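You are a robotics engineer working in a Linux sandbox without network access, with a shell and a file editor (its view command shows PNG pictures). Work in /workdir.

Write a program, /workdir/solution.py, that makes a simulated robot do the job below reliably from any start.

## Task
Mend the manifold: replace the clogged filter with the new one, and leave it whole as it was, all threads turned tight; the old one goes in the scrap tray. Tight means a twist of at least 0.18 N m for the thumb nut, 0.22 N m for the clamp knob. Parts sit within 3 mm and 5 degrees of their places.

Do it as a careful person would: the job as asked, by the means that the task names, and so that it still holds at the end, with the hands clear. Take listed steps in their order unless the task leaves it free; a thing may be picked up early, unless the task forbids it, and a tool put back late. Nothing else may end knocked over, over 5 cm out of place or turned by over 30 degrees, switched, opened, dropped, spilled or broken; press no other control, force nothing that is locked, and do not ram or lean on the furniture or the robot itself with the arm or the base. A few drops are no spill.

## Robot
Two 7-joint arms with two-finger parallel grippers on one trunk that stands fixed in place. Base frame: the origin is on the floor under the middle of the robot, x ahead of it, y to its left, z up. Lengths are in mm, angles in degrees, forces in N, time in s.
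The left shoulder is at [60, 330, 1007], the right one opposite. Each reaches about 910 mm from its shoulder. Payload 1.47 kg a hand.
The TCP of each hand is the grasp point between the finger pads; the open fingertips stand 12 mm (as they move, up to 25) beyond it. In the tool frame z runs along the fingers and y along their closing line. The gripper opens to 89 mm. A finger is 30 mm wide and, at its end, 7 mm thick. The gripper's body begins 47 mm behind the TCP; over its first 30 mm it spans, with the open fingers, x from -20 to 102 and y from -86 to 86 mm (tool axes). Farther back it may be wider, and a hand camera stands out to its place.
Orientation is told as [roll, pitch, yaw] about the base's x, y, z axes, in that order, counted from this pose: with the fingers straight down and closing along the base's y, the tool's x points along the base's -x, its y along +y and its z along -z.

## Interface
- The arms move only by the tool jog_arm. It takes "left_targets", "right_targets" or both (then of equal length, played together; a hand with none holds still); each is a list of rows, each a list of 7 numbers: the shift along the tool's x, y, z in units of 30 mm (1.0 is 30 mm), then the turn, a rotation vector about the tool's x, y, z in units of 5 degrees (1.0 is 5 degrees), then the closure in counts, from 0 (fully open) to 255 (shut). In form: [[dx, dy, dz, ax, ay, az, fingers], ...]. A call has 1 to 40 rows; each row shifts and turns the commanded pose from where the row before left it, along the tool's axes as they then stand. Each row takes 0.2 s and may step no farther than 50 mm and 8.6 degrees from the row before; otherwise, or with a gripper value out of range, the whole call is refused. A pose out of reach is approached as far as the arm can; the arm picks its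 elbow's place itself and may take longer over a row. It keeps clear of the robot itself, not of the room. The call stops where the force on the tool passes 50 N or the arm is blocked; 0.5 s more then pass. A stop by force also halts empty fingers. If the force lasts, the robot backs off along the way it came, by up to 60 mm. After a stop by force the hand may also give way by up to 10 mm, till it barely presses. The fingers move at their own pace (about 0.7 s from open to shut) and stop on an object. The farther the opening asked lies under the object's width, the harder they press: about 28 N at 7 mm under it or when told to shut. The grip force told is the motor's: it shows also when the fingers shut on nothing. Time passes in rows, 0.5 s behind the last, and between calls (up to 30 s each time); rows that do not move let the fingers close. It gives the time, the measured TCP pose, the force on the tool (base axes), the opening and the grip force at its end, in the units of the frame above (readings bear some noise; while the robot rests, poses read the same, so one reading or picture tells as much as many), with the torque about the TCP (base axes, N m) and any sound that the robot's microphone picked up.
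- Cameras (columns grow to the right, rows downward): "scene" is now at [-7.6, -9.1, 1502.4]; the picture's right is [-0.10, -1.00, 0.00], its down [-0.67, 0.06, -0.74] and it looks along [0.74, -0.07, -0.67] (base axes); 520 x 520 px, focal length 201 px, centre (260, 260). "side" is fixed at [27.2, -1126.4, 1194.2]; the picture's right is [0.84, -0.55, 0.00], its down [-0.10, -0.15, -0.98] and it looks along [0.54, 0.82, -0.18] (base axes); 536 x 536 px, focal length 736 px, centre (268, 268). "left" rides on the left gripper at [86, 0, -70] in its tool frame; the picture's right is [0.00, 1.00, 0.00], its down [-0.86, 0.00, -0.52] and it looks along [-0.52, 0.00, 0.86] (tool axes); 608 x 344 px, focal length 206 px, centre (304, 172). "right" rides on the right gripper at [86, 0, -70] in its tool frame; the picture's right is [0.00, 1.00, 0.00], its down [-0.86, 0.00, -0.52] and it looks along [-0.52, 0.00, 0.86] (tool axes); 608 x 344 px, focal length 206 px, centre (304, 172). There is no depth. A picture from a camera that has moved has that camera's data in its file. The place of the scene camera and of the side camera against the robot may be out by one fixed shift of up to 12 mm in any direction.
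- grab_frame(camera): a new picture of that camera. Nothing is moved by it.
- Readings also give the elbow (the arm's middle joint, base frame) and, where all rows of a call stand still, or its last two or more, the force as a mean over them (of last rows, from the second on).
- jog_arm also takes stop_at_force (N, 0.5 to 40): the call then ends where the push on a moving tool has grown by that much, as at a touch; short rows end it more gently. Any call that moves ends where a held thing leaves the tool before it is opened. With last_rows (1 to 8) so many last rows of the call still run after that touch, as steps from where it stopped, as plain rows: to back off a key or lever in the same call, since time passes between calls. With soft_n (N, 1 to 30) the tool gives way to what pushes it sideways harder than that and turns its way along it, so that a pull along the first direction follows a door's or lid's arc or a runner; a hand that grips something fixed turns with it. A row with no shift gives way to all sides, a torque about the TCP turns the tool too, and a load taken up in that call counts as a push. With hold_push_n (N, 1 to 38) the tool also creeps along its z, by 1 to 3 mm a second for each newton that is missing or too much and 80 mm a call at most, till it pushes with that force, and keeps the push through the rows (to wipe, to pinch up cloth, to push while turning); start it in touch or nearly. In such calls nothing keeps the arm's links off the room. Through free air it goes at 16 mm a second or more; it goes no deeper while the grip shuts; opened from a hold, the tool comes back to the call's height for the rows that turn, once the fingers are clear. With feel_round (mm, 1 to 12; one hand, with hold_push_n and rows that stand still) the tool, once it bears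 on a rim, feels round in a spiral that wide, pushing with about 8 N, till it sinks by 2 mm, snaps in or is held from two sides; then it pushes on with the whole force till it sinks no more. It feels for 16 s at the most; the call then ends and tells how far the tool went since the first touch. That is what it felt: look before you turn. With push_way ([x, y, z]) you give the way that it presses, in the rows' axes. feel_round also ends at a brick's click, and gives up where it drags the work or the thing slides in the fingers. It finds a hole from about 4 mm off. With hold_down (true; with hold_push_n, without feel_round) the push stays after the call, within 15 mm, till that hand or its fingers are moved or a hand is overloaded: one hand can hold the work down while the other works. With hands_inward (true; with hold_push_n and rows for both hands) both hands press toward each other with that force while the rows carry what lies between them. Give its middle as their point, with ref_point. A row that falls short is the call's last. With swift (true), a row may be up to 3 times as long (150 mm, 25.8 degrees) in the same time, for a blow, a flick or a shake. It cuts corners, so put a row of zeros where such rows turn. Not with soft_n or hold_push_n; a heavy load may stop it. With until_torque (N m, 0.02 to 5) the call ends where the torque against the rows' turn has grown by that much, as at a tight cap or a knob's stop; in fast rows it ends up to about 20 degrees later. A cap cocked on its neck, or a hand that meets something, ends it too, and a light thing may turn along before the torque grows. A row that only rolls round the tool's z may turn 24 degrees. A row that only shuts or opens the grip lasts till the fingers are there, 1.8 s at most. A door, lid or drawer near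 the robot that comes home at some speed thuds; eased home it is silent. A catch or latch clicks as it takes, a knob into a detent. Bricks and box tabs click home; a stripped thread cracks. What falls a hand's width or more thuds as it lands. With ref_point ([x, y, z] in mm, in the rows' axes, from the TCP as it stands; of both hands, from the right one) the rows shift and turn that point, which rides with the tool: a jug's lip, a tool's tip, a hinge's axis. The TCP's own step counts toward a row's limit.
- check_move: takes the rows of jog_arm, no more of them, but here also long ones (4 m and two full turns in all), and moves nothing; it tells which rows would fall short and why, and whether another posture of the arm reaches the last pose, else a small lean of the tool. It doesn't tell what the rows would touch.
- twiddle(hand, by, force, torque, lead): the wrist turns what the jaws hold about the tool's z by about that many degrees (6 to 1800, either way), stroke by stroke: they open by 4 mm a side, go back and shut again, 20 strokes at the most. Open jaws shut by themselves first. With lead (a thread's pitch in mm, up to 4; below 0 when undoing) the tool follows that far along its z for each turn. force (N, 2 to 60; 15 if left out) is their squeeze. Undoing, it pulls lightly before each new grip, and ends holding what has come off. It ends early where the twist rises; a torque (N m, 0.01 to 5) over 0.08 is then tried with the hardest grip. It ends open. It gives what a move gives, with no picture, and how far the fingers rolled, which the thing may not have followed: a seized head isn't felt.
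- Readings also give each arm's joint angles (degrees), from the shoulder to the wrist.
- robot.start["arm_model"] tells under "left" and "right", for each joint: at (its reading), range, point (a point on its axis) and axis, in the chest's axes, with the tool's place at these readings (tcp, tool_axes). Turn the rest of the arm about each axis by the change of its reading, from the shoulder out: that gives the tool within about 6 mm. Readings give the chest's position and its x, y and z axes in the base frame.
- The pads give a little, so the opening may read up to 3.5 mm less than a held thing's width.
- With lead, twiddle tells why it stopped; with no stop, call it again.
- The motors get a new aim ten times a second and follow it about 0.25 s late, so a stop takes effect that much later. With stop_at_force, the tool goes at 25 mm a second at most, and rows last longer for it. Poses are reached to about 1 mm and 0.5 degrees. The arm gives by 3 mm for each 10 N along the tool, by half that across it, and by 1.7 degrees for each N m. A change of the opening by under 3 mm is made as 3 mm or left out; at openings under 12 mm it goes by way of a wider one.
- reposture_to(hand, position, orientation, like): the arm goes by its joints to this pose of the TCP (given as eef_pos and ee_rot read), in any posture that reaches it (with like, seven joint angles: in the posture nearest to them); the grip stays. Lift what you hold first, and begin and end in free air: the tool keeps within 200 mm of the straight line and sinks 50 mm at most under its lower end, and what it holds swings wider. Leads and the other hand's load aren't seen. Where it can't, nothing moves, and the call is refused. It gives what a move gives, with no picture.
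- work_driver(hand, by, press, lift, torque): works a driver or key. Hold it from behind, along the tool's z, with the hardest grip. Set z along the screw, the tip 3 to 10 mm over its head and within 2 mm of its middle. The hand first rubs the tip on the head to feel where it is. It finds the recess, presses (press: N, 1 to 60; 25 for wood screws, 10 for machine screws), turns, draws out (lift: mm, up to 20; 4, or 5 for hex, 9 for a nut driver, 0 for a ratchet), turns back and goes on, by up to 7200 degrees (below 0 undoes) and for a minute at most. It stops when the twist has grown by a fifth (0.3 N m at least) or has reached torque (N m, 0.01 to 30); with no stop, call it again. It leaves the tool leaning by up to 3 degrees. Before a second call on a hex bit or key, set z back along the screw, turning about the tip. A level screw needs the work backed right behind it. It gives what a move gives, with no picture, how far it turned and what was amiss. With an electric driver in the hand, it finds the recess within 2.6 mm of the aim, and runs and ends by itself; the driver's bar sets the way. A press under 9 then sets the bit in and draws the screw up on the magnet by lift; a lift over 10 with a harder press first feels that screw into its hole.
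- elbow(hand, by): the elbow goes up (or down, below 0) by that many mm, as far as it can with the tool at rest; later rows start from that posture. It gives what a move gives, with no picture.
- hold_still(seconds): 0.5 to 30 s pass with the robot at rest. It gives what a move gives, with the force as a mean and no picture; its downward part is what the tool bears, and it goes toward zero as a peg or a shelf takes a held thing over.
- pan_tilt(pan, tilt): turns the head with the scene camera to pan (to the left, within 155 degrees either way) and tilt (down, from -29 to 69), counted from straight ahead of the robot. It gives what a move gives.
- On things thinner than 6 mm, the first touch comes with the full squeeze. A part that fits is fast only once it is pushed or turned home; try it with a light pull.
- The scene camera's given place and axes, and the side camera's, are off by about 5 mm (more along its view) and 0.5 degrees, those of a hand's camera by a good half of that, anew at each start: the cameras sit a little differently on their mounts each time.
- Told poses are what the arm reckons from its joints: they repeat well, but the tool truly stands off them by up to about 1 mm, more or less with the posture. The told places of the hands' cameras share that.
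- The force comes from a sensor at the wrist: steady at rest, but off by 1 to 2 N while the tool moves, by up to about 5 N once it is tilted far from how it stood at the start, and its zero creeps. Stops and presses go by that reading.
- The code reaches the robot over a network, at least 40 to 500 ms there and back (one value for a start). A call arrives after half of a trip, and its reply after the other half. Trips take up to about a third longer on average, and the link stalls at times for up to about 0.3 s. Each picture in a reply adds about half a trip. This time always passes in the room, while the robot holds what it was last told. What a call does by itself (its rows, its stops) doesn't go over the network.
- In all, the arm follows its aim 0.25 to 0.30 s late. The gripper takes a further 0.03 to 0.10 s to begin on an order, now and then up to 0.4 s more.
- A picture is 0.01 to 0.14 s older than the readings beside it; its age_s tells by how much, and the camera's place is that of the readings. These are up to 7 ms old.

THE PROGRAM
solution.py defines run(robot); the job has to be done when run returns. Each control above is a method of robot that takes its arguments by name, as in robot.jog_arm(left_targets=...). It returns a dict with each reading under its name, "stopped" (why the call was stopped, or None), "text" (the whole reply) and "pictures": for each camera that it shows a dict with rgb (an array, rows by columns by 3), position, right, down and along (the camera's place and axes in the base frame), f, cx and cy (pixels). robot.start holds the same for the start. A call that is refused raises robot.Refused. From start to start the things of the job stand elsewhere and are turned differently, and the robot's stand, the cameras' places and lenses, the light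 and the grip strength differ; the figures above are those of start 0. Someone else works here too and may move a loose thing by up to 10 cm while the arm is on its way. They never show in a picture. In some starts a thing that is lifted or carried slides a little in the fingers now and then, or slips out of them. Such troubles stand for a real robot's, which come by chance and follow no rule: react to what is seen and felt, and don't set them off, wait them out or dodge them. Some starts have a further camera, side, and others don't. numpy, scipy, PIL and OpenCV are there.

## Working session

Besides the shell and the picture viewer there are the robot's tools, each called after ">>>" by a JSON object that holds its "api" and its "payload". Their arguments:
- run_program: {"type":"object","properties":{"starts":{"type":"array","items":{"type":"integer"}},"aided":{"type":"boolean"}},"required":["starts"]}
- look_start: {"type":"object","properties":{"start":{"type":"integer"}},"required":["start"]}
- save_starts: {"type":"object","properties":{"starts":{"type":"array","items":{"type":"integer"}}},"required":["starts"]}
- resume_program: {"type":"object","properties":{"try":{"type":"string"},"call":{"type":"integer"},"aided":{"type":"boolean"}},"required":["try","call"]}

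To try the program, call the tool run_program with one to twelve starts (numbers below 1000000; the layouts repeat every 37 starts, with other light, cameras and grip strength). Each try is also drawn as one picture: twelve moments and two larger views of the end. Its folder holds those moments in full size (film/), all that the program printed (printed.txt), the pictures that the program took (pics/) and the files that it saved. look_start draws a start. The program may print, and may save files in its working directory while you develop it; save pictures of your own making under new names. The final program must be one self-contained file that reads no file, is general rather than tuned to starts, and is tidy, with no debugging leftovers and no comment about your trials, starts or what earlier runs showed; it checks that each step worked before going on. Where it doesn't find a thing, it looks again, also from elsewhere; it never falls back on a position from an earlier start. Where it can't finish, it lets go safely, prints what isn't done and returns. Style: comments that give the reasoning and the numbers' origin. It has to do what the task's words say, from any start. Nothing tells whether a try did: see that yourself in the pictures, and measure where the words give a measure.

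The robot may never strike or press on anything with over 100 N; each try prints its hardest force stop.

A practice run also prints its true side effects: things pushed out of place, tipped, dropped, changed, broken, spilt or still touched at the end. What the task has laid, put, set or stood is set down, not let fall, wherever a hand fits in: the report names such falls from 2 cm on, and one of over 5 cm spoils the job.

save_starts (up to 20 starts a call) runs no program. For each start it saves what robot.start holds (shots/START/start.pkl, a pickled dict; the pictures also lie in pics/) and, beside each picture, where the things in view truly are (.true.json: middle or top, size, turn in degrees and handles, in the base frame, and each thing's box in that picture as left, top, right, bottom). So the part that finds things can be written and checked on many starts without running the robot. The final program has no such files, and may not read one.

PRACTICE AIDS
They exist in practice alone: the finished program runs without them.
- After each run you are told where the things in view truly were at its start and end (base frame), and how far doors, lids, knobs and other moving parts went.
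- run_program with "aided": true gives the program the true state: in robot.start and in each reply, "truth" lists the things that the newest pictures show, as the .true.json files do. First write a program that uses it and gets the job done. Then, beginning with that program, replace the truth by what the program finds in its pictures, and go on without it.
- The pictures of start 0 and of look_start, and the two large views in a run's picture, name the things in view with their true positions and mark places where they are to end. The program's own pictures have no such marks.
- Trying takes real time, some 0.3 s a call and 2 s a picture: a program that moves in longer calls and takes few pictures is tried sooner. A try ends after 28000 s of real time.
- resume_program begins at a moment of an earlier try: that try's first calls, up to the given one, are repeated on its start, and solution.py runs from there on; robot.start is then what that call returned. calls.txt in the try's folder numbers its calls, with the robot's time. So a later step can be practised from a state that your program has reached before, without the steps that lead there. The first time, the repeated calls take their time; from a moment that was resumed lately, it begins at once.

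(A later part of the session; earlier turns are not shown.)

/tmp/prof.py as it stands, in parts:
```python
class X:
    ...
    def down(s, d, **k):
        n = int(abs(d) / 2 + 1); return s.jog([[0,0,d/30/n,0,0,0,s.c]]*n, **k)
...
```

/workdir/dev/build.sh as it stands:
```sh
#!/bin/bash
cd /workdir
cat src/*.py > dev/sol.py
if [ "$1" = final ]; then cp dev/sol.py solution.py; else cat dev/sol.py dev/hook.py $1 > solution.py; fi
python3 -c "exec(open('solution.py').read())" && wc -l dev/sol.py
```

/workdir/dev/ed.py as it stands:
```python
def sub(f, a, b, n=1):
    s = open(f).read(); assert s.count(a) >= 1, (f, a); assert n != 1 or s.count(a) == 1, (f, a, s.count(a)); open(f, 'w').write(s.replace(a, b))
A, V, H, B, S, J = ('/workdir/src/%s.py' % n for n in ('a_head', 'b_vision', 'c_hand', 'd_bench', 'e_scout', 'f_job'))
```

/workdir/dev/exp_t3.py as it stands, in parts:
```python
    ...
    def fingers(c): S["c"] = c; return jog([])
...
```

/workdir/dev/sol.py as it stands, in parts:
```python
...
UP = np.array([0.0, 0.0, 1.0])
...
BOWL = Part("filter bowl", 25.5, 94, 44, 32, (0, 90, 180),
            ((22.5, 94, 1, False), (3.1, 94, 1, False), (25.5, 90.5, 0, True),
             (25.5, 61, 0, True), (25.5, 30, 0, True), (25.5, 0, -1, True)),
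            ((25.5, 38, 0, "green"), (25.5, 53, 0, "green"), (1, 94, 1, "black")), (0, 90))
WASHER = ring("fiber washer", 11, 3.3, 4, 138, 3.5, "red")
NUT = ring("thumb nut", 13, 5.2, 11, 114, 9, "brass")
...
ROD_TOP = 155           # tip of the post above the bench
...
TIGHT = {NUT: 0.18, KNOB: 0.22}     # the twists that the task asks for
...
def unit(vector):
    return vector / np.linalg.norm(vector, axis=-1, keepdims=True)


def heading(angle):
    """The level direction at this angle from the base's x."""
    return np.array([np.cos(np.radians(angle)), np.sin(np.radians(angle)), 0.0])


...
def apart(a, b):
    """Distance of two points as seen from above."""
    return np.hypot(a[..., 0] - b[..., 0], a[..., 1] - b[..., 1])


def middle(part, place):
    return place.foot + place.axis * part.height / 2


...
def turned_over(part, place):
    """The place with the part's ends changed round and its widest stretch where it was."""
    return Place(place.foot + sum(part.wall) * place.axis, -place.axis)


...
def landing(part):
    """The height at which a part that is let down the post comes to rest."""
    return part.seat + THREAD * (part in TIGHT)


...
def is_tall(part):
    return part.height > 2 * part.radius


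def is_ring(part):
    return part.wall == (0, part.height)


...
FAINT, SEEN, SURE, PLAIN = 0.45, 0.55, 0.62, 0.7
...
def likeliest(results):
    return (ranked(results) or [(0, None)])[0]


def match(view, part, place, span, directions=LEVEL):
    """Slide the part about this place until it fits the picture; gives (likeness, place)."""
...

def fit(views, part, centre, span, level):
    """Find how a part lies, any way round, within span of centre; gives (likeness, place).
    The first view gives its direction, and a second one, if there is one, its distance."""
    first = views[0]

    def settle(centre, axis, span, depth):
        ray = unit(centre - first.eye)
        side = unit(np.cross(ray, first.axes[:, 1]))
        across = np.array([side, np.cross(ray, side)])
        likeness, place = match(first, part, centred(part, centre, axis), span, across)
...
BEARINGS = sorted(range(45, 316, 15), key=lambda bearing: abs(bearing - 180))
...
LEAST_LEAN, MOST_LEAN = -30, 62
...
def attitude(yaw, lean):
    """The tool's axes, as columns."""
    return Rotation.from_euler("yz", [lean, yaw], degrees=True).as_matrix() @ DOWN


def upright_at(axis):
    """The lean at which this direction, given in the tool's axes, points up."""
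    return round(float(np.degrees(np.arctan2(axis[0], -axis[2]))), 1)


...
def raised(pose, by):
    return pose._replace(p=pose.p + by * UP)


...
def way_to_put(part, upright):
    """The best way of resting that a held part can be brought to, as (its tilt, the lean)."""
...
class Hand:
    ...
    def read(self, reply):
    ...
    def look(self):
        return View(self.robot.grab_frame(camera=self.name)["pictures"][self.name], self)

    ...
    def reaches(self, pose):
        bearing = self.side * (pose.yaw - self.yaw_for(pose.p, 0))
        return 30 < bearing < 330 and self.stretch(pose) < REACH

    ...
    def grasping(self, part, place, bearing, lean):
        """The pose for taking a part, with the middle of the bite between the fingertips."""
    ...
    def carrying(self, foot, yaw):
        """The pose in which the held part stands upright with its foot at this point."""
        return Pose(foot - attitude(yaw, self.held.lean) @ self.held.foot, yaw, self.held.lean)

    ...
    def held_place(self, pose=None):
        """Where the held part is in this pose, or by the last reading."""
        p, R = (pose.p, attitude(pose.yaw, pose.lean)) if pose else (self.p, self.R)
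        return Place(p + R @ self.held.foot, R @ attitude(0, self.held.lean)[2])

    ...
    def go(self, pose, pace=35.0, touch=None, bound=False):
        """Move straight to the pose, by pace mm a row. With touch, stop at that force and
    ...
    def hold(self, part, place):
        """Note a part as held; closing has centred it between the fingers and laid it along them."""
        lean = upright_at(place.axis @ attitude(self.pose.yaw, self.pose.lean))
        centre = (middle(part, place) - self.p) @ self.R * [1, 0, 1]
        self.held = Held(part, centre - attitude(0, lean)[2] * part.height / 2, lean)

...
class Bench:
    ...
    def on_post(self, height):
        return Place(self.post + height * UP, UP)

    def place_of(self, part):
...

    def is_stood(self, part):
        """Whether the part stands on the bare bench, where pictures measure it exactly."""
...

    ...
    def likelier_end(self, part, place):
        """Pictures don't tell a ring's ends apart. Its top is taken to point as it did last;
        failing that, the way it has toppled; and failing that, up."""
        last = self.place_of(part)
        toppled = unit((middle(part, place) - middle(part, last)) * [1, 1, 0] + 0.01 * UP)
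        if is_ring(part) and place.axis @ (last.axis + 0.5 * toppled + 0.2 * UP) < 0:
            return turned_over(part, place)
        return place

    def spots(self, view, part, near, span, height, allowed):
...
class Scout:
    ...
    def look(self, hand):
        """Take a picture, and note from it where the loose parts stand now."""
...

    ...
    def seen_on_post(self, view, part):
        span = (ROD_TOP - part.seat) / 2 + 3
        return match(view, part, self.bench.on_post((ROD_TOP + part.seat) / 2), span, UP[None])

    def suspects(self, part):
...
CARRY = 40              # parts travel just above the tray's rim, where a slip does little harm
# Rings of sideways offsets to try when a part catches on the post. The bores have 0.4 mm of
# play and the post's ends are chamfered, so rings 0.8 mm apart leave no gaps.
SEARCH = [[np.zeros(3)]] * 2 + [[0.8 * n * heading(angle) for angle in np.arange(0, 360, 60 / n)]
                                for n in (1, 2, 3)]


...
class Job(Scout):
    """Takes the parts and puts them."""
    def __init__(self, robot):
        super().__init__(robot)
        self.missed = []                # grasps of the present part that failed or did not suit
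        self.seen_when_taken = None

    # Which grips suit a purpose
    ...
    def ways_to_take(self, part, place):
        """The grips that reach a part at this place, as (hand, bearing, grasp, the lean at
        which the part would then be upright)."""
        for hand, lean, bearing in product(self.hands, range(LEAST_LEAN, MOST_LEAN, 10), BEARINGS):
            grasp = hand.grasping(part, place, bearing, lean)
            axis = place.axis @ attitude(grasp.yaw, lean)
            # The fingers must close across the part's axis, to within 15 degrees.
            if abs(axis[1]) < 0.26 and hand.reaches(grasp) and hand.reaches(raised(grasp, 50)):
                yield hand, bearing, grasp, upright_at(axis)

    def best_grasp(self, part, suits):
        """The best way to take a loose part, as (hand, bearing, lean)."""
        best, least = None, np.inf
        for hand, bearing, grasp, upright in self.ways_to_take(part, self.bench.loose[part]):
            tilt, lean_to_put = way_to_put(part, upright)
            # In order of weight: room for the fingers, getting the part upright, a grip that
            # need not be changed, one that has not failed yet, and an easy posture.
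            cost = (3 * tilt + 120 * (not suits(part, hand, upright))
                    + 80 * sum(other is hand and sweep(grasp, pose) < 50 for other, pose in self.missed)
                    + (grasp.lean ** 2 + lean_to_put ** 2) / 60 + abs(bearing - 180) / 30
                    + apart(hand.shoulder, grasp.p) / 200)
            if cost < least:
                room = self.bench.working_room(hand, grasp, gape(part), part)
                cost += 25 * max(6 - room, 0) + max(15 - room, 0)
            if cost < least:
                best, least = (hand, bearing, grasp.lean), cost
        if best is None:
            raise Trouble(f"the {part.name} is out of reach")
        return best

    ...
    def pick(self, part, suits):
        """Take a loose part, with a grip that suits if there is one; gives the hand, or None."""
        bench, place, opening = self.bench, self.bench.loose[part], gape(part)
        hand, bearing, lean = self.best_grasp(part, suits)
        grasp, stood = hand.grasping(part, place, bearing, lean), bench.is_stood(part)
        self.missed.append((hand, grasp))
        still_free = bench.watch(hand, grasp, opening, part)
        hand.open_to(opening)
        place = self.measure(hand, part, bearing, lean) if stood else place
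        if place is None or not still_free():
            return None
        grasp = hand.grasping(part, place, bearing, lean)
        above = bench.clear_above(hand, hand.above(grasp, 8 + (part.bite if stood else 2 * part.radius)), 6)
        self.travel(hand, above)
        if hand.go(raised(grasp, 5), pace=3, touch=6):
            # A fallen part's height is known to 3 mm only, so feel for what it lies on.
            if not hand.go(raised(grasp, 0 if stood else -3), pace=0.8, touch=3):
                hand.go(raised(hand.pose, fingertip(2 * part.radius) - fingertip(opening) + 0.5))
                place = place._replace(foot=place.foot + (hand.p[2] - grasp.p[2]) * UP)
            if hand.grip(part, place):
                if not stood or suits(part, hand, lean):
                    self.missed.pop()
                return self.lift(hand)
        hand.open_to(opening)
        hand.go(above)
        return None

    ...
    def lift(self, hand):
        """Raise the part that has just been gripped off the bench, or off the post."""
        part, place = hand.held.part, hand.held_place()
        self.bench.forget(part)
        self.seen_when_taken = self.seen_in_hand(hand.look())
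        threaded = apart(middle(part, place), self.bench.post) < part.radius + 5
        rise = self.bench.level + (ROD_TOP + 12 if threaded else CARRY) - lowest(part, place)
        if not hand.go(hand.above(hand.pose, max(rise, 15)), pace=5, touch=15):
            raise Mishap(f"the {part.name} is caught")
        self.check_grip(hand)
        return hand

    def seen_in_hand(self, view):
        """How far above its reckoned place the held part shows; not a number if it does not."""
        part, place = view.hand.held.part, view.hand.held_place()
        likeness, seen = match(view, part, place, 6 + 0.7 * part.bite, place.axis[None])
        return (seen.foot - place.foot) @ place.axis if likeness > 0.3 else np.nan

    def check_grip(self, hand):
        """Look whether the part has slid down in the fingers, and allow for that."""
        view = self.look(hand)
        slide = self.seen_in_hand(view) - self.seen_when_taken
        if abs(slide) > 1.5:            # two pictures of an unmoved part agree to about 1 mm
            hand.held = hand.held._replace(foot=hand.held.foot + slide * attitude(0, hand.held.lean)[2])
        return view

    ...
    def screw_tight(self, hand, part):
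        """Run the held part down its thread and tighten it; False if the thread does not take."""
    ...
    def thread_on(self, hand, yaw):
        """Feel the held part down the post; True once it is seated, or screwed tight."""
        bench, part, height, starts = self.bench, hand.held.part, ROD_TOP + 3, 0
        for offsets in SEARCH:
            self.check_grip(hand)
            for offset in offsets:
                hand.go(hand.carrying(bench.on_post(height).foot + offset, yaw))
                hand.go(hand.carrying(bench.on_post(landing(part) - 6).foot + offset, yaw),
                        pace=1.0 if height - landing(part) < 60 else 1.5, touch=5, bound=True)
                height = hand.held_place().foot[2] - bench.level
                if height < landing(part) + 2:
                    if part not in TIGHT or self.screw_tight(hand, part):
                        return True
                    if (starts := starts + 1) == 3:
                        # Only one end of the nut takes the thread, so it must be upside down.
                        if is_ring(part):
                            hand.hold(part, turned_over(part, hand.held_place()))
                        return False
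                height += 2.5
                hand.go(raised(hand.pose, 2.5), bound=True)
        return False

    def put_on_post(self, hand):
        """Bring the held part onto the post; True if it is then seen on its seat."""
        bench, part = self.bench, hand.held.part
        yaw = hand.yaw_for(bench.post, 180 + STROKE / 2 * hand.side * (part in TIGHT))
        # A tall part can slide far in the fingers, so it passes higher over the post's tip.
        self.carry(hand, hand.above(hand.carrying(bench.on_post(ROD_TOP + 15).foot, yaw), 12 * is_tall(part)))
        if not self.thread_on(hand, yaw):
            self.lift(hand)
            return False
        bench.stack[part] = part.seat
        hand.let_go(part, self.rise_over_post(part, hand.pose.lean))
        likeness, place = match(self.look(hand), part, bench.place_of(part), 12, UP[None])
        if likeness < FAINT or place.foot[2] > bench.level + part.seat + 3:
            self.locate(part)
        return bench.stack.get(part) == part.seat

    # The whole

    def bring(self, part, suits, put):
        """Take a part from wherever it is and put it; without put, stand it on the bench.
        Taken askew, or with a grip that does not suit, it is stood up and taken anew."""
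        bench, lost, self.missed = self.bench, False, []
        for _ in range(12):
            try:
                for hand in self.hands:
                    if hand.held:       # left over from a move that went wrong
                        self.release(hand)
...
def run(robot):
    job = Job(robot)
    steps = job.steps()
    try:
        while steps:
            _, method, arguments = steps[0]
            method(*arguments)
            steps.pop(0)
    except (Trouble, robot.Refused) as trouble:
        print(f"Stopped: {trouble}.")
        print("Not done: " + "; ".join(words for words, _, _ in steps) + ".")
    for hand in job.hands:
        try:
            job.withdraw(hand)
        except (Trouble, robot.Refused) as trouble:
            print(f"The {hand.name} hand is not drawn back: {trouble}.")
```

View /workdir/dev/m.png

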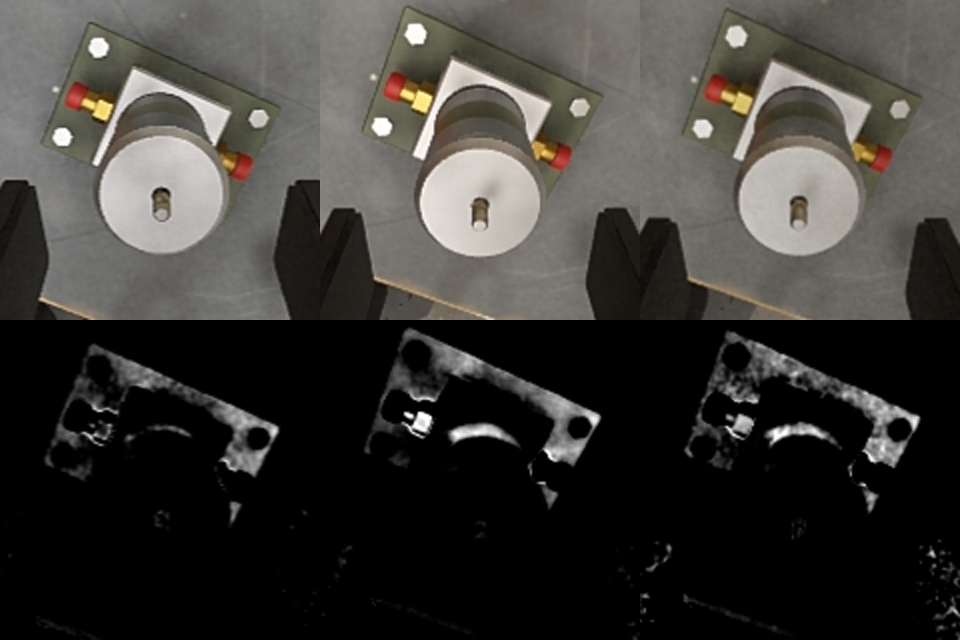

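```bash
cd /workdir; python3 - <<'E'
exec(open('/workdir/dev/ed.py').read())
sub(A,'''            ((22.5, 94, 1, False), (3.1, 94, 1, False), (25.5, 90.5, 0, True),
             (25.5, 61, 0, True), (25.5, 30, 0, True), (25.5, 0, -1, True)),
            ((25.5, 38, 0, "green"), (25.5, 53, 0, "green"), (1, 94, 1, "black")), (0, 90))
''','''            ((22.5, 94, 1, False), (25.5, 90.5, 0, True), (25.5, 61, 0, True),
             (25.5, 30, 0, True), (25.5, 0, -1, True), (3.1, 94, 1, False)),
            ((25.5, 38, 0, "green"), (25.5, 53, 0, "green"), (1, 94, 1, "black")), (0, 90))
# With the post through its top, the bowl shows no dark hole.
BOWL_THREADED = BOWL._replace(rims=BOWL.rims[:-1], patches=BOWL.patches[:-1])
''')
sub(V,'''def fit(views, part, centre, span, level):
''','''def match_along(view, part, place, span):
    """The same for a part that can only slide along its axis: on the post or in the fingers."""
    guises = (BOWL, BOWL_THREADED) if part is BOWL else (part,)
    return likeliest(match(view, guise, place, span, place.axis[None]) for guise in guises)


def fit(views, part, centre, span, level):
''')
sub(S,'''        return match(view, part, self.bench.on_post((ROD_TOP + part.seat) / 2), span, UP[None])
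''','''        return match_along(view, part, self.bench.on_post((ROD_TOP + part.seat) / 2), span)
''')
sub(B,'''        """Pictures don't tell a ring's ends apart. Its top is taken to point as it did last;
        failing that, the way it has toppled; and failing that, up."""
        last = self.place_of(part)
        toppled = unit((middle(part, place) - middle(part, last)) * [1, 1, 0] + 0.01 * UP)
        if is_ring(part) and place.axis @ (last.axis + 0.5 * toppled + 0.2 * UP) < 0:
            return turned_over(part, place)
        return place
''','''        """Pictures tell neither a ring's ends apart, nor those of a part on the post. There its
        top is up. A ring's top is else taken to point as it did last; failing that, the way it
        has toppled; and failing that, up."""
        last, centre = self.place_of(part), middle(part, place)
        toppled = unit((centre - middle(part, last)) * [1, 1, 0] + 0.01 * UP)
        top = (UP if apart(centre, self.post) < part.radius
               else last.axis + 0.5 * toppled + 0.2 * UP if is_ring(part) else place.axis)
        return turned_over(part, place) if place.axis @ top < 0 else place
''')
sub(J,'''# Rings of sideways offsets to try when a part catches on the post. The bores have 0.4 mm of
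# play and the post's ends are chamfered, so rings 0.8 mm apart leave no gaps.
SEARCH = [[np.zeros(3)]] * 2 + [[0.8 * n * heading(angle) for angle in np.arange(0, 360, 60 / n)]
                                for n in (1, 2, 3)]
''','''# Sideways offsets to try when a part catches on the post. The post's steps are chamfered, so a
# second push often does it. The bores have 0.4 mm of play, so rings 0.8 mm apart leave no gaps.
SEARCH = [np.zeros(3)] * 2 + [0.8 * n * heading(angle) for n in (1, 2, 3)
                              for angle in np.arange(0, 360, 60 / n)]
''')
sub(J,'''        self.seen_when_taken = None
''','''        self.seen_when_taken = None     # what seen_in_hand gave then
        self.slid = 0                   # how far the held part has slid since
''')
sub(J,'''        for hand, lean, bearing in product(self.hands, range(LEAST_LEAN, MOST_LEAN, 10), BEARINGS):
            grasp = hand.grasping(part, place, bearing, lean)
            axis = place.axis @ attitude(grasp.yaw, lean)
            # The fingers must close across the part's axis, to within 15 degrees.
            if abs(axis[1]) < 0.26 and hand.reaches(grasp) and hand.reaches(raised(grasp, 50)):
                yield hand, bearing, grasp, upright_at(axis)

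    def best_grasp(self, part, suits):
        """The best way to take a loose part, as (hand, bearing, lean)."""
''','''        lies = is_tall(part) and abs(place.axis[2]) < 0.3
        for hand, lean, bearing in product(self.hands, range(LEAST_LEAN, MOST_LEAN, 10), BEARINGS):
            at_top = hand.grasping(part, place, bearing, lean)
            axis = place.axis @ attitude(at_top.yaw, lean)
            # The fingers must close across the part's axis, to within 15 degrees.
            if abs(axis[1]) < 0.26:
                # A tall part that is merely laid elsewhere may be taken anywhere along its length.
                upright = upright_at(axis)
                for share in (0, 0.5, 1) if lies and way_to_put(part, upright)[0] else (0,):
                    grasp = at_top._replace(p=at_top.p - share * (part.height - part.bite) * place.axis)
                    if hand.reaches(grasp) and hand.reaches(raised(grasp, 50)):
                        yield hand, bearing, grasp, upright

    def best_grasp(self, part, suits):
        """The best way to take a loose part, as (hand, bearing, grasp)."""
''')
sub(J,'''best, least = (hand, bearing, grasp.lean), cost''','''best, least = (hand, bearing, grasp), cost''')
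sub(J,'''        hand, bearing, lean = self.best_grasp(part, suits)
        grasp, stood = hand.grasping(part, place, bearing, lean), bench.is_stood(part)
''','''        hand, bearing, grasp = self.best_grasp(part, suits)
        lean, stood = grasp.lean, bench.is_stood(part)
''')
sub(J,'''        grasp = hand.grasping(part, place, bearing, lean)
        above = bench.clear_above''','''        grasp = hand.grasping(part, place, bearing, lean) if stood else grasp
        above = bench.clear_above''')
sub(J,'''        self.seen_when_taken = self.seen_in_hand(hand.look())
''','''        self.seen_when_taken, self.slid = self.seen_in_hand(hand.look()), 0
''')
sub(J,'''        likeness, seen = match(view, part, place, 6 + 0.7 * part.bite, place.axis[None])
        return (seen.foot - place.foot) @ place.axis if likeness > 0.3 else np.nan
''','''        likeness, seen = match_along(view, part, place, 6 + 0.7 * part.bite)
        return (seen.foot - place.foot) @ place.axis if likeness > FAINT else np.nan
''')
sub(J,'''        slide = self.seen_in_hand(view) - self.seen_when_taken
        if abs(slide) > 1.5:            # two pictures of an unmoved part agree to about 1 mm
''','''        # A part that looks higher than when it was taken has merely shifted sideways.
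        slide = np.minimum(self.seen_in_hand(view) - self.seen_when_taken, -self.slid)
        if abs(slide) > 1.5:            # two pictures of an unmoved part agree to about 1 mm
            self.slid += slide
''')
sub(J,'''        bench, part, height, starts = self.bench, hand.held.part, ROD_TOP + 3, 0
        for offsets in SEARCH:
            self.check_grip(hand)
            for offset in offsets:
                hand.go(hand.carrying(bench.on_post(height).foot + offset, yaw))
                hand.go(hand.carrying(bench.on_post(landing(part) - 6).foot + offset, yaw),
                        pace=1.0 if height - landing(part) < 60 else 1.5, touch=5, bound=True)
                height = hand.held_place().foot[2] - bench.level
                if height < landing(part) + 2:
                    if part not in TIGHT or self.screw_tight(hand, part):
                        return True
                    if (starts := starts + 1) == 3:
                        # Only one end of the nut takes the thread, so it must be upside down.
                        if is_ring(part):
                            hand.hold(part, turned_over(part, hand.held_place()))
                        return False
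                height += 2.5
                hand.go(raised(hand.pose, 2.5), bound=True)
        return False
''','''        bench, part = self.bench, hand.held.part
        centre, caught_at, tries, starts = bench.post, np.inf, 0, 0
        while tries < len(SEARCH):
            if tries % 8 < 2:
                self.check_grip(hand)
            line = centre + SEARCH[tries]
            seated = hand.carrying(line + landing(part) * UP, yaw)
            fall = min(hand.pose.p[2] - seated.p[2], ROD_TOP + 3 - landing(part))
            hand.go(raised(seated, fall))
            hand.go(raised(seated, -6), pace=1.0 if fall < 60 else 1.5, touch=5, bound=True)
            if hand.p[2] < seated.p[2] + 2:
                if part not in TIGHT or self.screw_tight(hand, part):
                    return True
                if (starts := starts + 1) == 3:
                    # Only one end of the nut takes the thread, so it must be upside down.
                    if is_ring(part):
                        hand.hold(part, turned_over(part, hand.held_place()))
                    return False
            tries += 1
            if hand.p[2] < caught_at - 3:       # it has come to a further step: search anew there
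                centre, caught_at, tries = line, hand.p[2], 1
            hand.go(raised(hand.pose, 2.5), bound=True)
        return False
''')
sub(J,'''match(self.look(hand), part, bench.place_of(part), 12, UP[None])''','''match_along(self.look(hand), part, bench.place_of(part), 12)''')
E
dev/build.sh; grep -n "best_grasp\|SEARCH" dev/*.py | grep -v "^dev/sol.py" | cut -c1-160; cat dev/mc.py | head -80
```

```text
1658 dev/sol.py
dev/t_plan1.py:4:t=time.time(); print(j.best_grasp(OLD_FILTER,j.suits_tray,48),time.time()-t)
"""Planning-only Monte Carlo: the real Job logic over an abstract world. mc.py first count [slip] [move] [-v]"""
import os; os.environ['OMP_NUM_THREADS']=os.environ['OPENBLAS_NUM_THREADS']='1'
import pickle,sys,time,io,contextlib
exec(open(os.environ.get('SOL','/workdir/dev/sol.py')).read())
START=pickle.load(open('/workdir/shots/0/start.pkl','rb')); LAY=pickle.load(open('/workdir/dev/layouts.pkl','rb'))
V='-v' in sys.argv; args=[a for a in sys.argv[1:] if a!='-v']
PS,PM=(float(args[2]) if len(args)>2 else .12),(float(args[3]) if len(args)>3 else .15)
class R_:
    class Refused(Exception): pass
    start=START
class W: pass
def log(*a):
    W.log.append(' '.join(str(np.round(x,1).tolist()) if isinstance(x,np.ndarray) else str(x) for x in a))
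def tb():
    b=Bench(W.b.post,W.tray,W.b.leaflet,W.b.edge); b.stack={p:p.seat for p in W.stack}; b.loose=dict(W.loose); return b
def true_place(p): return W.b.on_post(p.seat) if p in W.stack else W.loose.get(p)
def free(p,pl,room):
    b=tb(); pts=np.array([pl.foot+s*p.height*pl.axis for s in (0,.5,1)]); pts[:,2]=b.level
    return b.gap(pts,but=p)>p.radius+room and b.edge_gap(pts).min()>p.radius+5 and abs(pts[:,1]).max()<640
def settle(p,c,tilt,toward):
    ax=UP if tilt==0 else -UP if tilt==180 else leaning(tilt,toward)
    floor=W.tray[2] if apart(c,W.tray)<50 else W.b.level
    return laid_on(floor,p,centred(p,c,ax))
def fall(p,pl):
    h=max(lowest(p,pl)-W.b.level,0); c=middle(p,pl); r=W.rng
    for k in range(999):
        flat=p.height<p.radius
        tilt=0 if r.random()<(0.7 if h<60 else 0.25) else r.choice([t for t in p.rests if not(flat and t==90 and r.random()<.8)])
        q=settle(p,c+np.append(r.normal(0,(5 if tilt==0 else 15)+.25*h+k*.3,2),0),tilt,r.uniform(0,360))
        if free(p,q,1): W.loose[p]=q; log('FELL',p.name,middle(p,q),q.axis); return
def move_something():
    r=W.rng; ps=[p for p,q in W.loose.items() if apart(q.foot,W.tray)>60]
    if not ps: return
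    p=ps[r.integers(len(ps))] if r.random()<.5 or W.part not in ps else W.part
    for k in range(50):
        q=Place(W.loose[p].foot+r.uniform(30,100)*heading(r.uniform(0,360)),W.loose[p].axis)
        if free(p,q,15): W.loose[p]=q; log('MOVED',p.name,q.foot); return
def h_play(s,steps,**o): s.p,s.R=s.aim_p,s.aim_R; return True
def h_go(s,pose,pace=35,touch=None,bound=False):
    a=s.pose; W.moves+=1
    if s.stretch(pose)>REACH+6 and not bound: s.take_stock(); s.cramped=True; raise Mishap('fell short')
    stop=False
    if touch and s.held and pose.p[2]<a.p[2]:
        pl=s.held_place(pose); c=middle(s.held.part,pl)
        floor=W.b.level+landing(s.held.part) if apart(c,W.b.post)<12 else W.tray[2] if apart(c,W.tray)<55 else W.b.level
        low=min(lowest(s.held.part,pl),s.tips(pose,s.opening)[:,2].min())
        if low<floor: pose=raised(pose,floor-low); stop=True
    s.pose=pose; s.aim_p=s.p=pose.p; s.aim_R=s.R=attitude(pose.yaw,pose.lean)
    if s.held and not touch and W.rng.random()<W.slip*np.linalg.norm(pose.p-a.p)/400:
        u=W.rng.random(); pl=s.held_place(between(a,pose,u)); part=s.held.part
        if apart(middle(part,pl),W.b.post)>20:
            pose=between(a,pose,min(1,u+40/np.linalg.norm(pose.p-a.p))); s.pose=pose; s.aim_p=s.p=pose.p; s.aim_R=s.R=attitude(pose.yaw,pose.lean)
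            d=Dropped(s,part,s.held_place()); s.held=None; W.inhand=None; fall(part,pl); raise d
    return not stop
def h_open(s,o):
    if W.inhand and W.inhand[0] is s:
        p=s.held.part; pl=s.held_place(); c=middle(p,pl); W.inhand=None
        if apart(c,W.b.post)<12: W.stack.append(p)
        else:
            t=np.degrees(np.arccos(np.clip(pl.axis[2],-1,1))); tilt=min(p.rests,key=lambda x:abs(x-t)+(20 if x==90 and p.height<p.radius else 0))
            W.loose[p]=q=settle(p,c+np.append(W.rng.normal(0,1.5,2),0),tilt,np.degrees(np.arctan2(pl.axis[1],pl.axis[0])))
            if not (apart(c,W.tray)<50 or free(p,q,0)): log('CLASH',p.name,c); W.clash+=1
        log('put',s.name,p.name,c,'lean',round(s.pose.lean))
    s.held=None; s.opening=o
def h_grip(s,p,place):
    t=true_place(p); s.opening=2*p.radius
    if t is None or np.linalg.norm(middle(p,t)-middle(p,place))>10: log('missed',p.name); return False
    s.hold(p,place); W.inhand=(s,p); W.stack.remove(p) if p in W.stack else W.loose.pop(p)
    log('took',s.name,p.name,middle(p,place),'lean',round(s.pose.lean),'upright at',s.held.lean); return True
class FV:
    def __init__(s,h): s.hand=h; s.eye=h.p+h.R@h.camera_at; s.ax=h.R@h.camera_axes
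    def sees(s,c):
        d=(c-s.eye)@s.ax; return d[2]>0 and abs(d[0]/d[2])<1.35 and abs(d[1]/d[2])<.75 and np.linalg.norm(d)<520
Hand.play,Hand.go,Hand.open_to,Hand.grip=h_play,h_go,h_open,h_grip
Hand.look=lambda s:FV(s); Hand.take_posture=lambda s:(setattr(s,'cramped',False),s.go(Pose(s.shoulder+[440,-50*s.side,95],s.side*90.,0.)))
def match(view,p,place,span,directions=LEVEL):
    t=true_place(p)
    if t is None or not view.sees(middle(p,t)): return 0.,place
    if is_ring(p) and t.axis[2]<-.99: t=turned_over(p,t)
    d=t.foot-place.foot; along=d@directions.T
```

```bash
cd /workdir; python3 - <<'E'
exec(open('/workdir/dev/ed.py').read())
sub(J,'''            if tries % 8 < 2:
                self.check_grip(hand)
''','''            if tries < 3 or tries % 8 == 0:
                self.check_grip(hand)           # a part that has slid down would seem caught
''')
sub(J,'''    except (Trouble, robot.Refused) as trouble:
        print(f"Stopped: {trouble}.")''','''    except Exception as trouble:        # whatever it is, the hands are still to let go and clear
        print(f"Stopped: {trouble}.")''')
E
dev/build.sh; sed -n 80,140p dev/mc.py | cut -c1-220; for p in "clamp knob" "fiber washer" "new filter"; do awk 'NR<330' runs/083_start1046/trace.txt | grep "match view.* $p 0.[89]" | tail -1 | cut -c1-120; done; grep -n "#140 \|#198 " runs/083_start1046/trace.txt | head -3 | cut -c1-150; grep "survey =" runs/083_start1046/trace.txt; cat runs/083_start1046/printed.txt | head -20
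```

```text
1658 dev/sol.py
    d=t.foot-place.foot; along=d@directions.T
    return (.85,Place(t.foot.copy(),UP)) if stands(t) and np.abs(along).max()<span and np.linalg.norm(d-along@directions)<4.5 else (0.,place)
def fit(views,p,c,span,level):
    t=true_place(p)
    if t is not None and p not in W.stack and all(v.sees(middle(p,t)) for v in views) and apart(middle(p,t),c)<span+5:
        return .85,(turned_over(p,t) if is_ring(p) and t.axis[2]<-.99 else t)
    return 0.,centred(p,c,leaning(90,0))
def spots_of(view,p,xs,ys,z,allowed=lambda s:True):
    t=true_place(p)
    if t is None: return []
    c=middle(p,t); s=np.append(c[:2],z)
    return [s] if view.sees(c) and xs[0]<c[0]<xs[-1] and ys[0]<c[1]<ys[-1] and allowed(s) else []
def find_tray(*a): return W.tray.copy()
Job.seen_in_hand=lambda s,v:0.
Job.unscrew=lambda s,h,p:h.grip(p,s.bench.on_post(p.seat))
Job.screw_tight=lambda s,h,p:True
_tr=Scout.travel
def travel(s,h,g):
    if not h.held and W.rng.random()<W.move/8: move_something()
    return _tr(s,h,g)
Scout.travel=travel
_br=Job.bring
def bring(s,p,su,put): W.part=p; log('BRING',p.name); return _br(s,p,su,put)
_fs=Job.free_spot
def free_spot(s,h,su):
    t=time.process_time(); r=_fs(s,h,su); W.slow=max(W.slow,time.process_time()-t); W.room=min(W.room,s.bench.working_room(h,r[1],h.opening+20,None)); return r
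Job.free_spot=free_spot
Job.bring=bring
_ex=Scout.examine
def examine(s,p,c):
    r=_ex(s,p,c); log("examine",c,r[0]); return r
Scout.examine=examine
_vo=Scout.view_of
def view_of(s,hands,point,*a,**k):
    r=_vo(s,hands,point,*a,**k)
    if r is None: log("no view of",point,a[:1],k.get("aside"))
    return r
Scout.view_of=view_of
def survey(s):
    s.bench=W.b; s.main=s.nearest(W.b.post)[0]
    for h in s.hands: h.opening=60; h.go(h.home)
Job.survey=survey
def trial(seed):
    r=W.rng=np.random.default_rng(seed); sv,nf=LAY[seed%37]; a=np.array(sv); lvl=a[2]
    W.b=Bench(a[:3],a[3:6].copy(),(a[6:9],unit(a[9:12])),(a[12:15],a[15:18])); W.tray=a[3:6].copy()
    W.stack=[OLD_FILTER,*COVERS[::-1]]; W.loose={NEW_FILTER:Place(np.array([*nf[:2],lvl]),UP)}; W.b.note(NEW_FILTER,W.loose[NEW_FILTER])
    W.inhand=None; W.log=[]; W.slow=0; W.room=99; W.slip,W.move,W.moves,W.clash=PS,PM,0,0
    class O:
        def write(s,t): t.strip() and W.log.append('>> '+t)
        def flush(s): pass
    t=time.time()
    with contextlib.redirect_stdout(O()): run(R_())
    ok=W.stack==[NEW_FILTER,*COVERS[::-1]] and apart(W.loose[OLD_FILTER].foot,W.tray)<55
    n=lambda w:sum(w in l for l in W.log)
    print(seed,'ok' if ok else 'FAIL',f"fell {n('FELL')} moved {n('MOVED')} took {n('took')} missed {n('missed')} clash {W.clash} mishap {n('Note')-n('slipped')} {time.time()-t:.0f}s slow {W.slow:.1f} room {W.room:.0f}",
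    if V: print('\n'.join(W.log))
for seed in range(int(args[0]),int(args[0])+int(args[1])): trial(seed)
  374.8 #173      match view27 clamp knob 0.81 at [640.34 -202.14 740.01] axis [0.00 0.00 1.00] moved [0.15 -1.14 0.00]
  419.9 #191      match view31 fiber washer 0.86 at [732.39 -199.16 740.01] axis [0.00 0.00 1.00] moved [0.80 2.35 0.00]
  353.0 #164     match view25 new filter 0.91 at [771.71 -374.86 740.01] axis [0.00 0.00 1.00] moved [-0.93 0.79 0.00]
202:  287.5 #140   go(right,([689.05 -50.63 1048.45],-156.04,10),pace=10) = True err [0.55 -0.07 -1.05] z 1047.4 yaw -156 F [0.40 -0.20 -0.20] M 0.000
203:  287.5 #140  > locate(filter bowl,trusting=True)
324:  448.1 #198    view34 left
   83.0 #44  < survey = None post [690.08 -50.18 740.01] tray [736.25 288.00 744.01] leaflet ([978.76 -14.00 0.00],[0.99 0.11 0.00]) edge ([537.17 61.00 0.00],[1.00 -0.00 0.00])
Note: the filter bowl slipped from the fingers.
Note: the filter bowl slipped from the fingers.
Stopped: could not handle the filter bowl.
Not done: take off the filter bowl; take off the thumb nut; take off the end disc; put the clogged filter in the scrap tray; fit the new filter; fit the end disc; fit the thumb nut; fit the filter bowl; fit the fiber washer; fit the clamp knob.
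t 719.4 calls 304 views 53 cpu 113
```

```bash
cd /workdir; cat > /tmp/loc.py <<'E'
_st2 = Job.steps
Job.steps = lambda s: [("locate", s.locate, (BOWL,))] + _st2(s)
E
AT=140 TO=4 TT="{'clamp knob':[640.3,-202,752.5],'fiber washer':[731.6,-201,742],'new filter':[772,-375,770]}" python3 dev/mkresume.py 083_start1046 3 /tmp/loc.py | tail -1 | cut -c1-100; (OMP_NUM_THREADS=1 nohup python3 dev/mc.py 3000 150 .3 .3 > /tmp/mc_a.txt 2>&1 &) ; tail -2 runs/083_start1046/calls.txt | cut -c1-100; sed -n 139,142p runs/083_start1046/calls.txt | cut -c1-120
```

```text
call 140   290.8 #142   > examine(filter bowl,[690.08 -50.18 831.01])
303 715.6 s jog_arm
304 719.4 s jog_arm
139 285.1 s jog_arm
140 287.5 s jog_arm
141 289.4 s jog_arm
142 290.8 s jog_arm
```

>>> {"api": "resume_program", "payload": {"try": "083_start1046", "call": 140}}

```text
start 1046: the program ran to its end; ended at 728 s after 137 calls; force stops 0; side effects: none; picture: runs/084_start1046/film.png
truly, at the start (base frame, mm): bowl seal middle [690.0, -50.0, 782.0], turned -90.0 degrees; new filter middle [772.0, -372.0, 770.0], turned -169.0 degrees; filter bowl middle [690.0, -50.0, 831.0], turned -90.0 degrees; fiber washer middle [690.0, -50.0, 880.0], turned -90.0 degrees; clamp knob middle [690.0, -50.0, 894.0], turned -90.0 degrees; scrap top [734.0, 286.0, 744.0], turned -116.0 degrees
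truly, at the end (base frame, mm): bowl seal middle [690.0, -50.0, 782.0], turned -90.0 degrees; new filter middle [772.0, -372.0, 770.0], turned -169.0 degrees; filter bowl middle [636.0, 97.0, 787.0], turned -103.0 degrees; fiber washer middle [731.0, -200.0, 742.0], turned -87.0 degrees; clamp knob middle [641.0, -200.0, 752.0], turned 169.0 degrees; clogged filter middle [690.0, -50.0, 818.0], turned -90.0 degrees; scrap top [734.0, 286.0, 744.0], turned -116.0 degrees; scrap tray middle [734.0, 286.0, 755.0], turned -116.0 degrees
t 728.2 calls 275 views 34 cpu 171
```

```bash
cd /workdir; grep -E "bring|locate|< examine|Dropped|Mishap|SOUND|< pick|< park|< best_grasp|< measure|leave" runs/084_start1046/trace.txt | cut -c1-200;  AT=198 TO=4 TT="{'clamp knob':[640.3,-202,752.5],'fiber washer':[731.6,-201,742],'new filter':[772,-375,770],'filter bowl':[809,202,787]}" python3 dev/mkresume.py 083_start1046 3 /tmp/loc.py | tail -1 | cut -c1-100
```

```text
    0.0 #140 > locate(filter bowl)
  301.6 #148  < examine = (0.66,([684.84 -36.83 805.82],[0.22 -0.21 0.95])) 
  347.3 #161  < examine = (0.00,([713.96 -59.92 689.98],[-0.30 0.14 0.94])) 
  384.4 #170  < examine = (0.00,([712.50 -34.44 709.74],[-0.32 -0.18 0.93])) 
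  412.1 #180  < examine = (0.00,([725.44 29.89 731.92],[-0.26 -0.51 0.82])) 
  459.6 #190  < examine = (0.27,([743.12 -100.79 740.01],[0.00 0.00 1.00])) 
  478.9 #196  < examine = (0.00,([542.65 -70.32 783.15],[0.00 0.00 1.00])) 
  499.4 #203  < examine = (0.24,([669.10 -1.80 770.95],[0.00 0.00 1.00])) 
  540.7 #213  < examine = (0.00,([708.35 -101.50 763.88],[-0.30 0.92 0.24])) 
  570.9 #223  < examine = (0.64,([690.08 -50.18 788.91],[0.00 0.00 1.00])) 
  640.7 #244  < examine = (0.67,([690.08 -50.18 792.37],[0.00 0.00 1.00])) 
  662.6 #251  < examine = (0.65,([690.08 -50.18 789.08],[0.00 0.00 1.00])) 
  675.5 #254 < locate = None stack middle [690.08 -50.18 839.37] axis [0.00 0.00 1.00]
  675.5 #254 > bring(filter bowl,fn,None)
  719.0 #271    > leave(right,filter bowl,([640.86 100.20 737.32],[-0.00 -0.00 1.00]))
  722.9 #274  < park = True 
call 198   459.1 #200   go(left,([773.06 197.08 827.73],184.57,60),pace=35) = True err [0.14 0.12 -0
```

>>> {"api": "resume_program", "payload": {"try": "083_start1046", "call": 198}}

```text
start 1046: the program ran to its end; ended at 990 s after 170 calls; force stops 0; side effects: mf bowl on the floor; picture: runs/085_start1046/film.png
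truly, at the start (base frame, mm): bowl seal middle [690.0, -50.0, 782.0], turned -90.0 degrees; new filter middle [772.0, -372.0, 770.0], turned -169.0 degrees; filter bowl middle [690.0, -50.0, 831.0], turned -90.0 degrees; fiber washer middle [690.0, -50.0, 880.0], turned -90.0 degrees; clamp knob middle [690.0, -50.0, 894.0], turned -90.0 degrees; scrap top [734.0, 286.0, 744.0], turned -116.0 degrees
truly, at the end (base frame, mm): bowl seal middle [690.0, -50.0, 782.0], turned -90.0 degrees; new filter middle [772.0, -372.0, 770.0], turned -169.0 degrees; end disc middle [690.0, -50.0, 851.0], turned -90.0 degrees; filter bowl middle [345.0, 398.0, 25.0], turned 126.0 degrees; fiber washer middle [731.0, -200.0, 742.0], turned -87.0 degrees; thumb nut middle [690.0, -50.0, 859.0], turned -90.0 degrees; clamp knob middle [641.0, -200.0, 752.0], turned 169.0 degrees; clogged filter middle [690.0, -50.0, 818.0], turned -90.0 degrees; scrap top [734.0, 286.0, 744.0], turned -116.0 degrees; scrap tray middle [734.0, 286.0, 755.0], turned -116.0 degrees
Stopped: the filter bowl is out of reach.
Not done: take off the filter bowl.
t 989.7 calls 366 views 52 cpu 211
```

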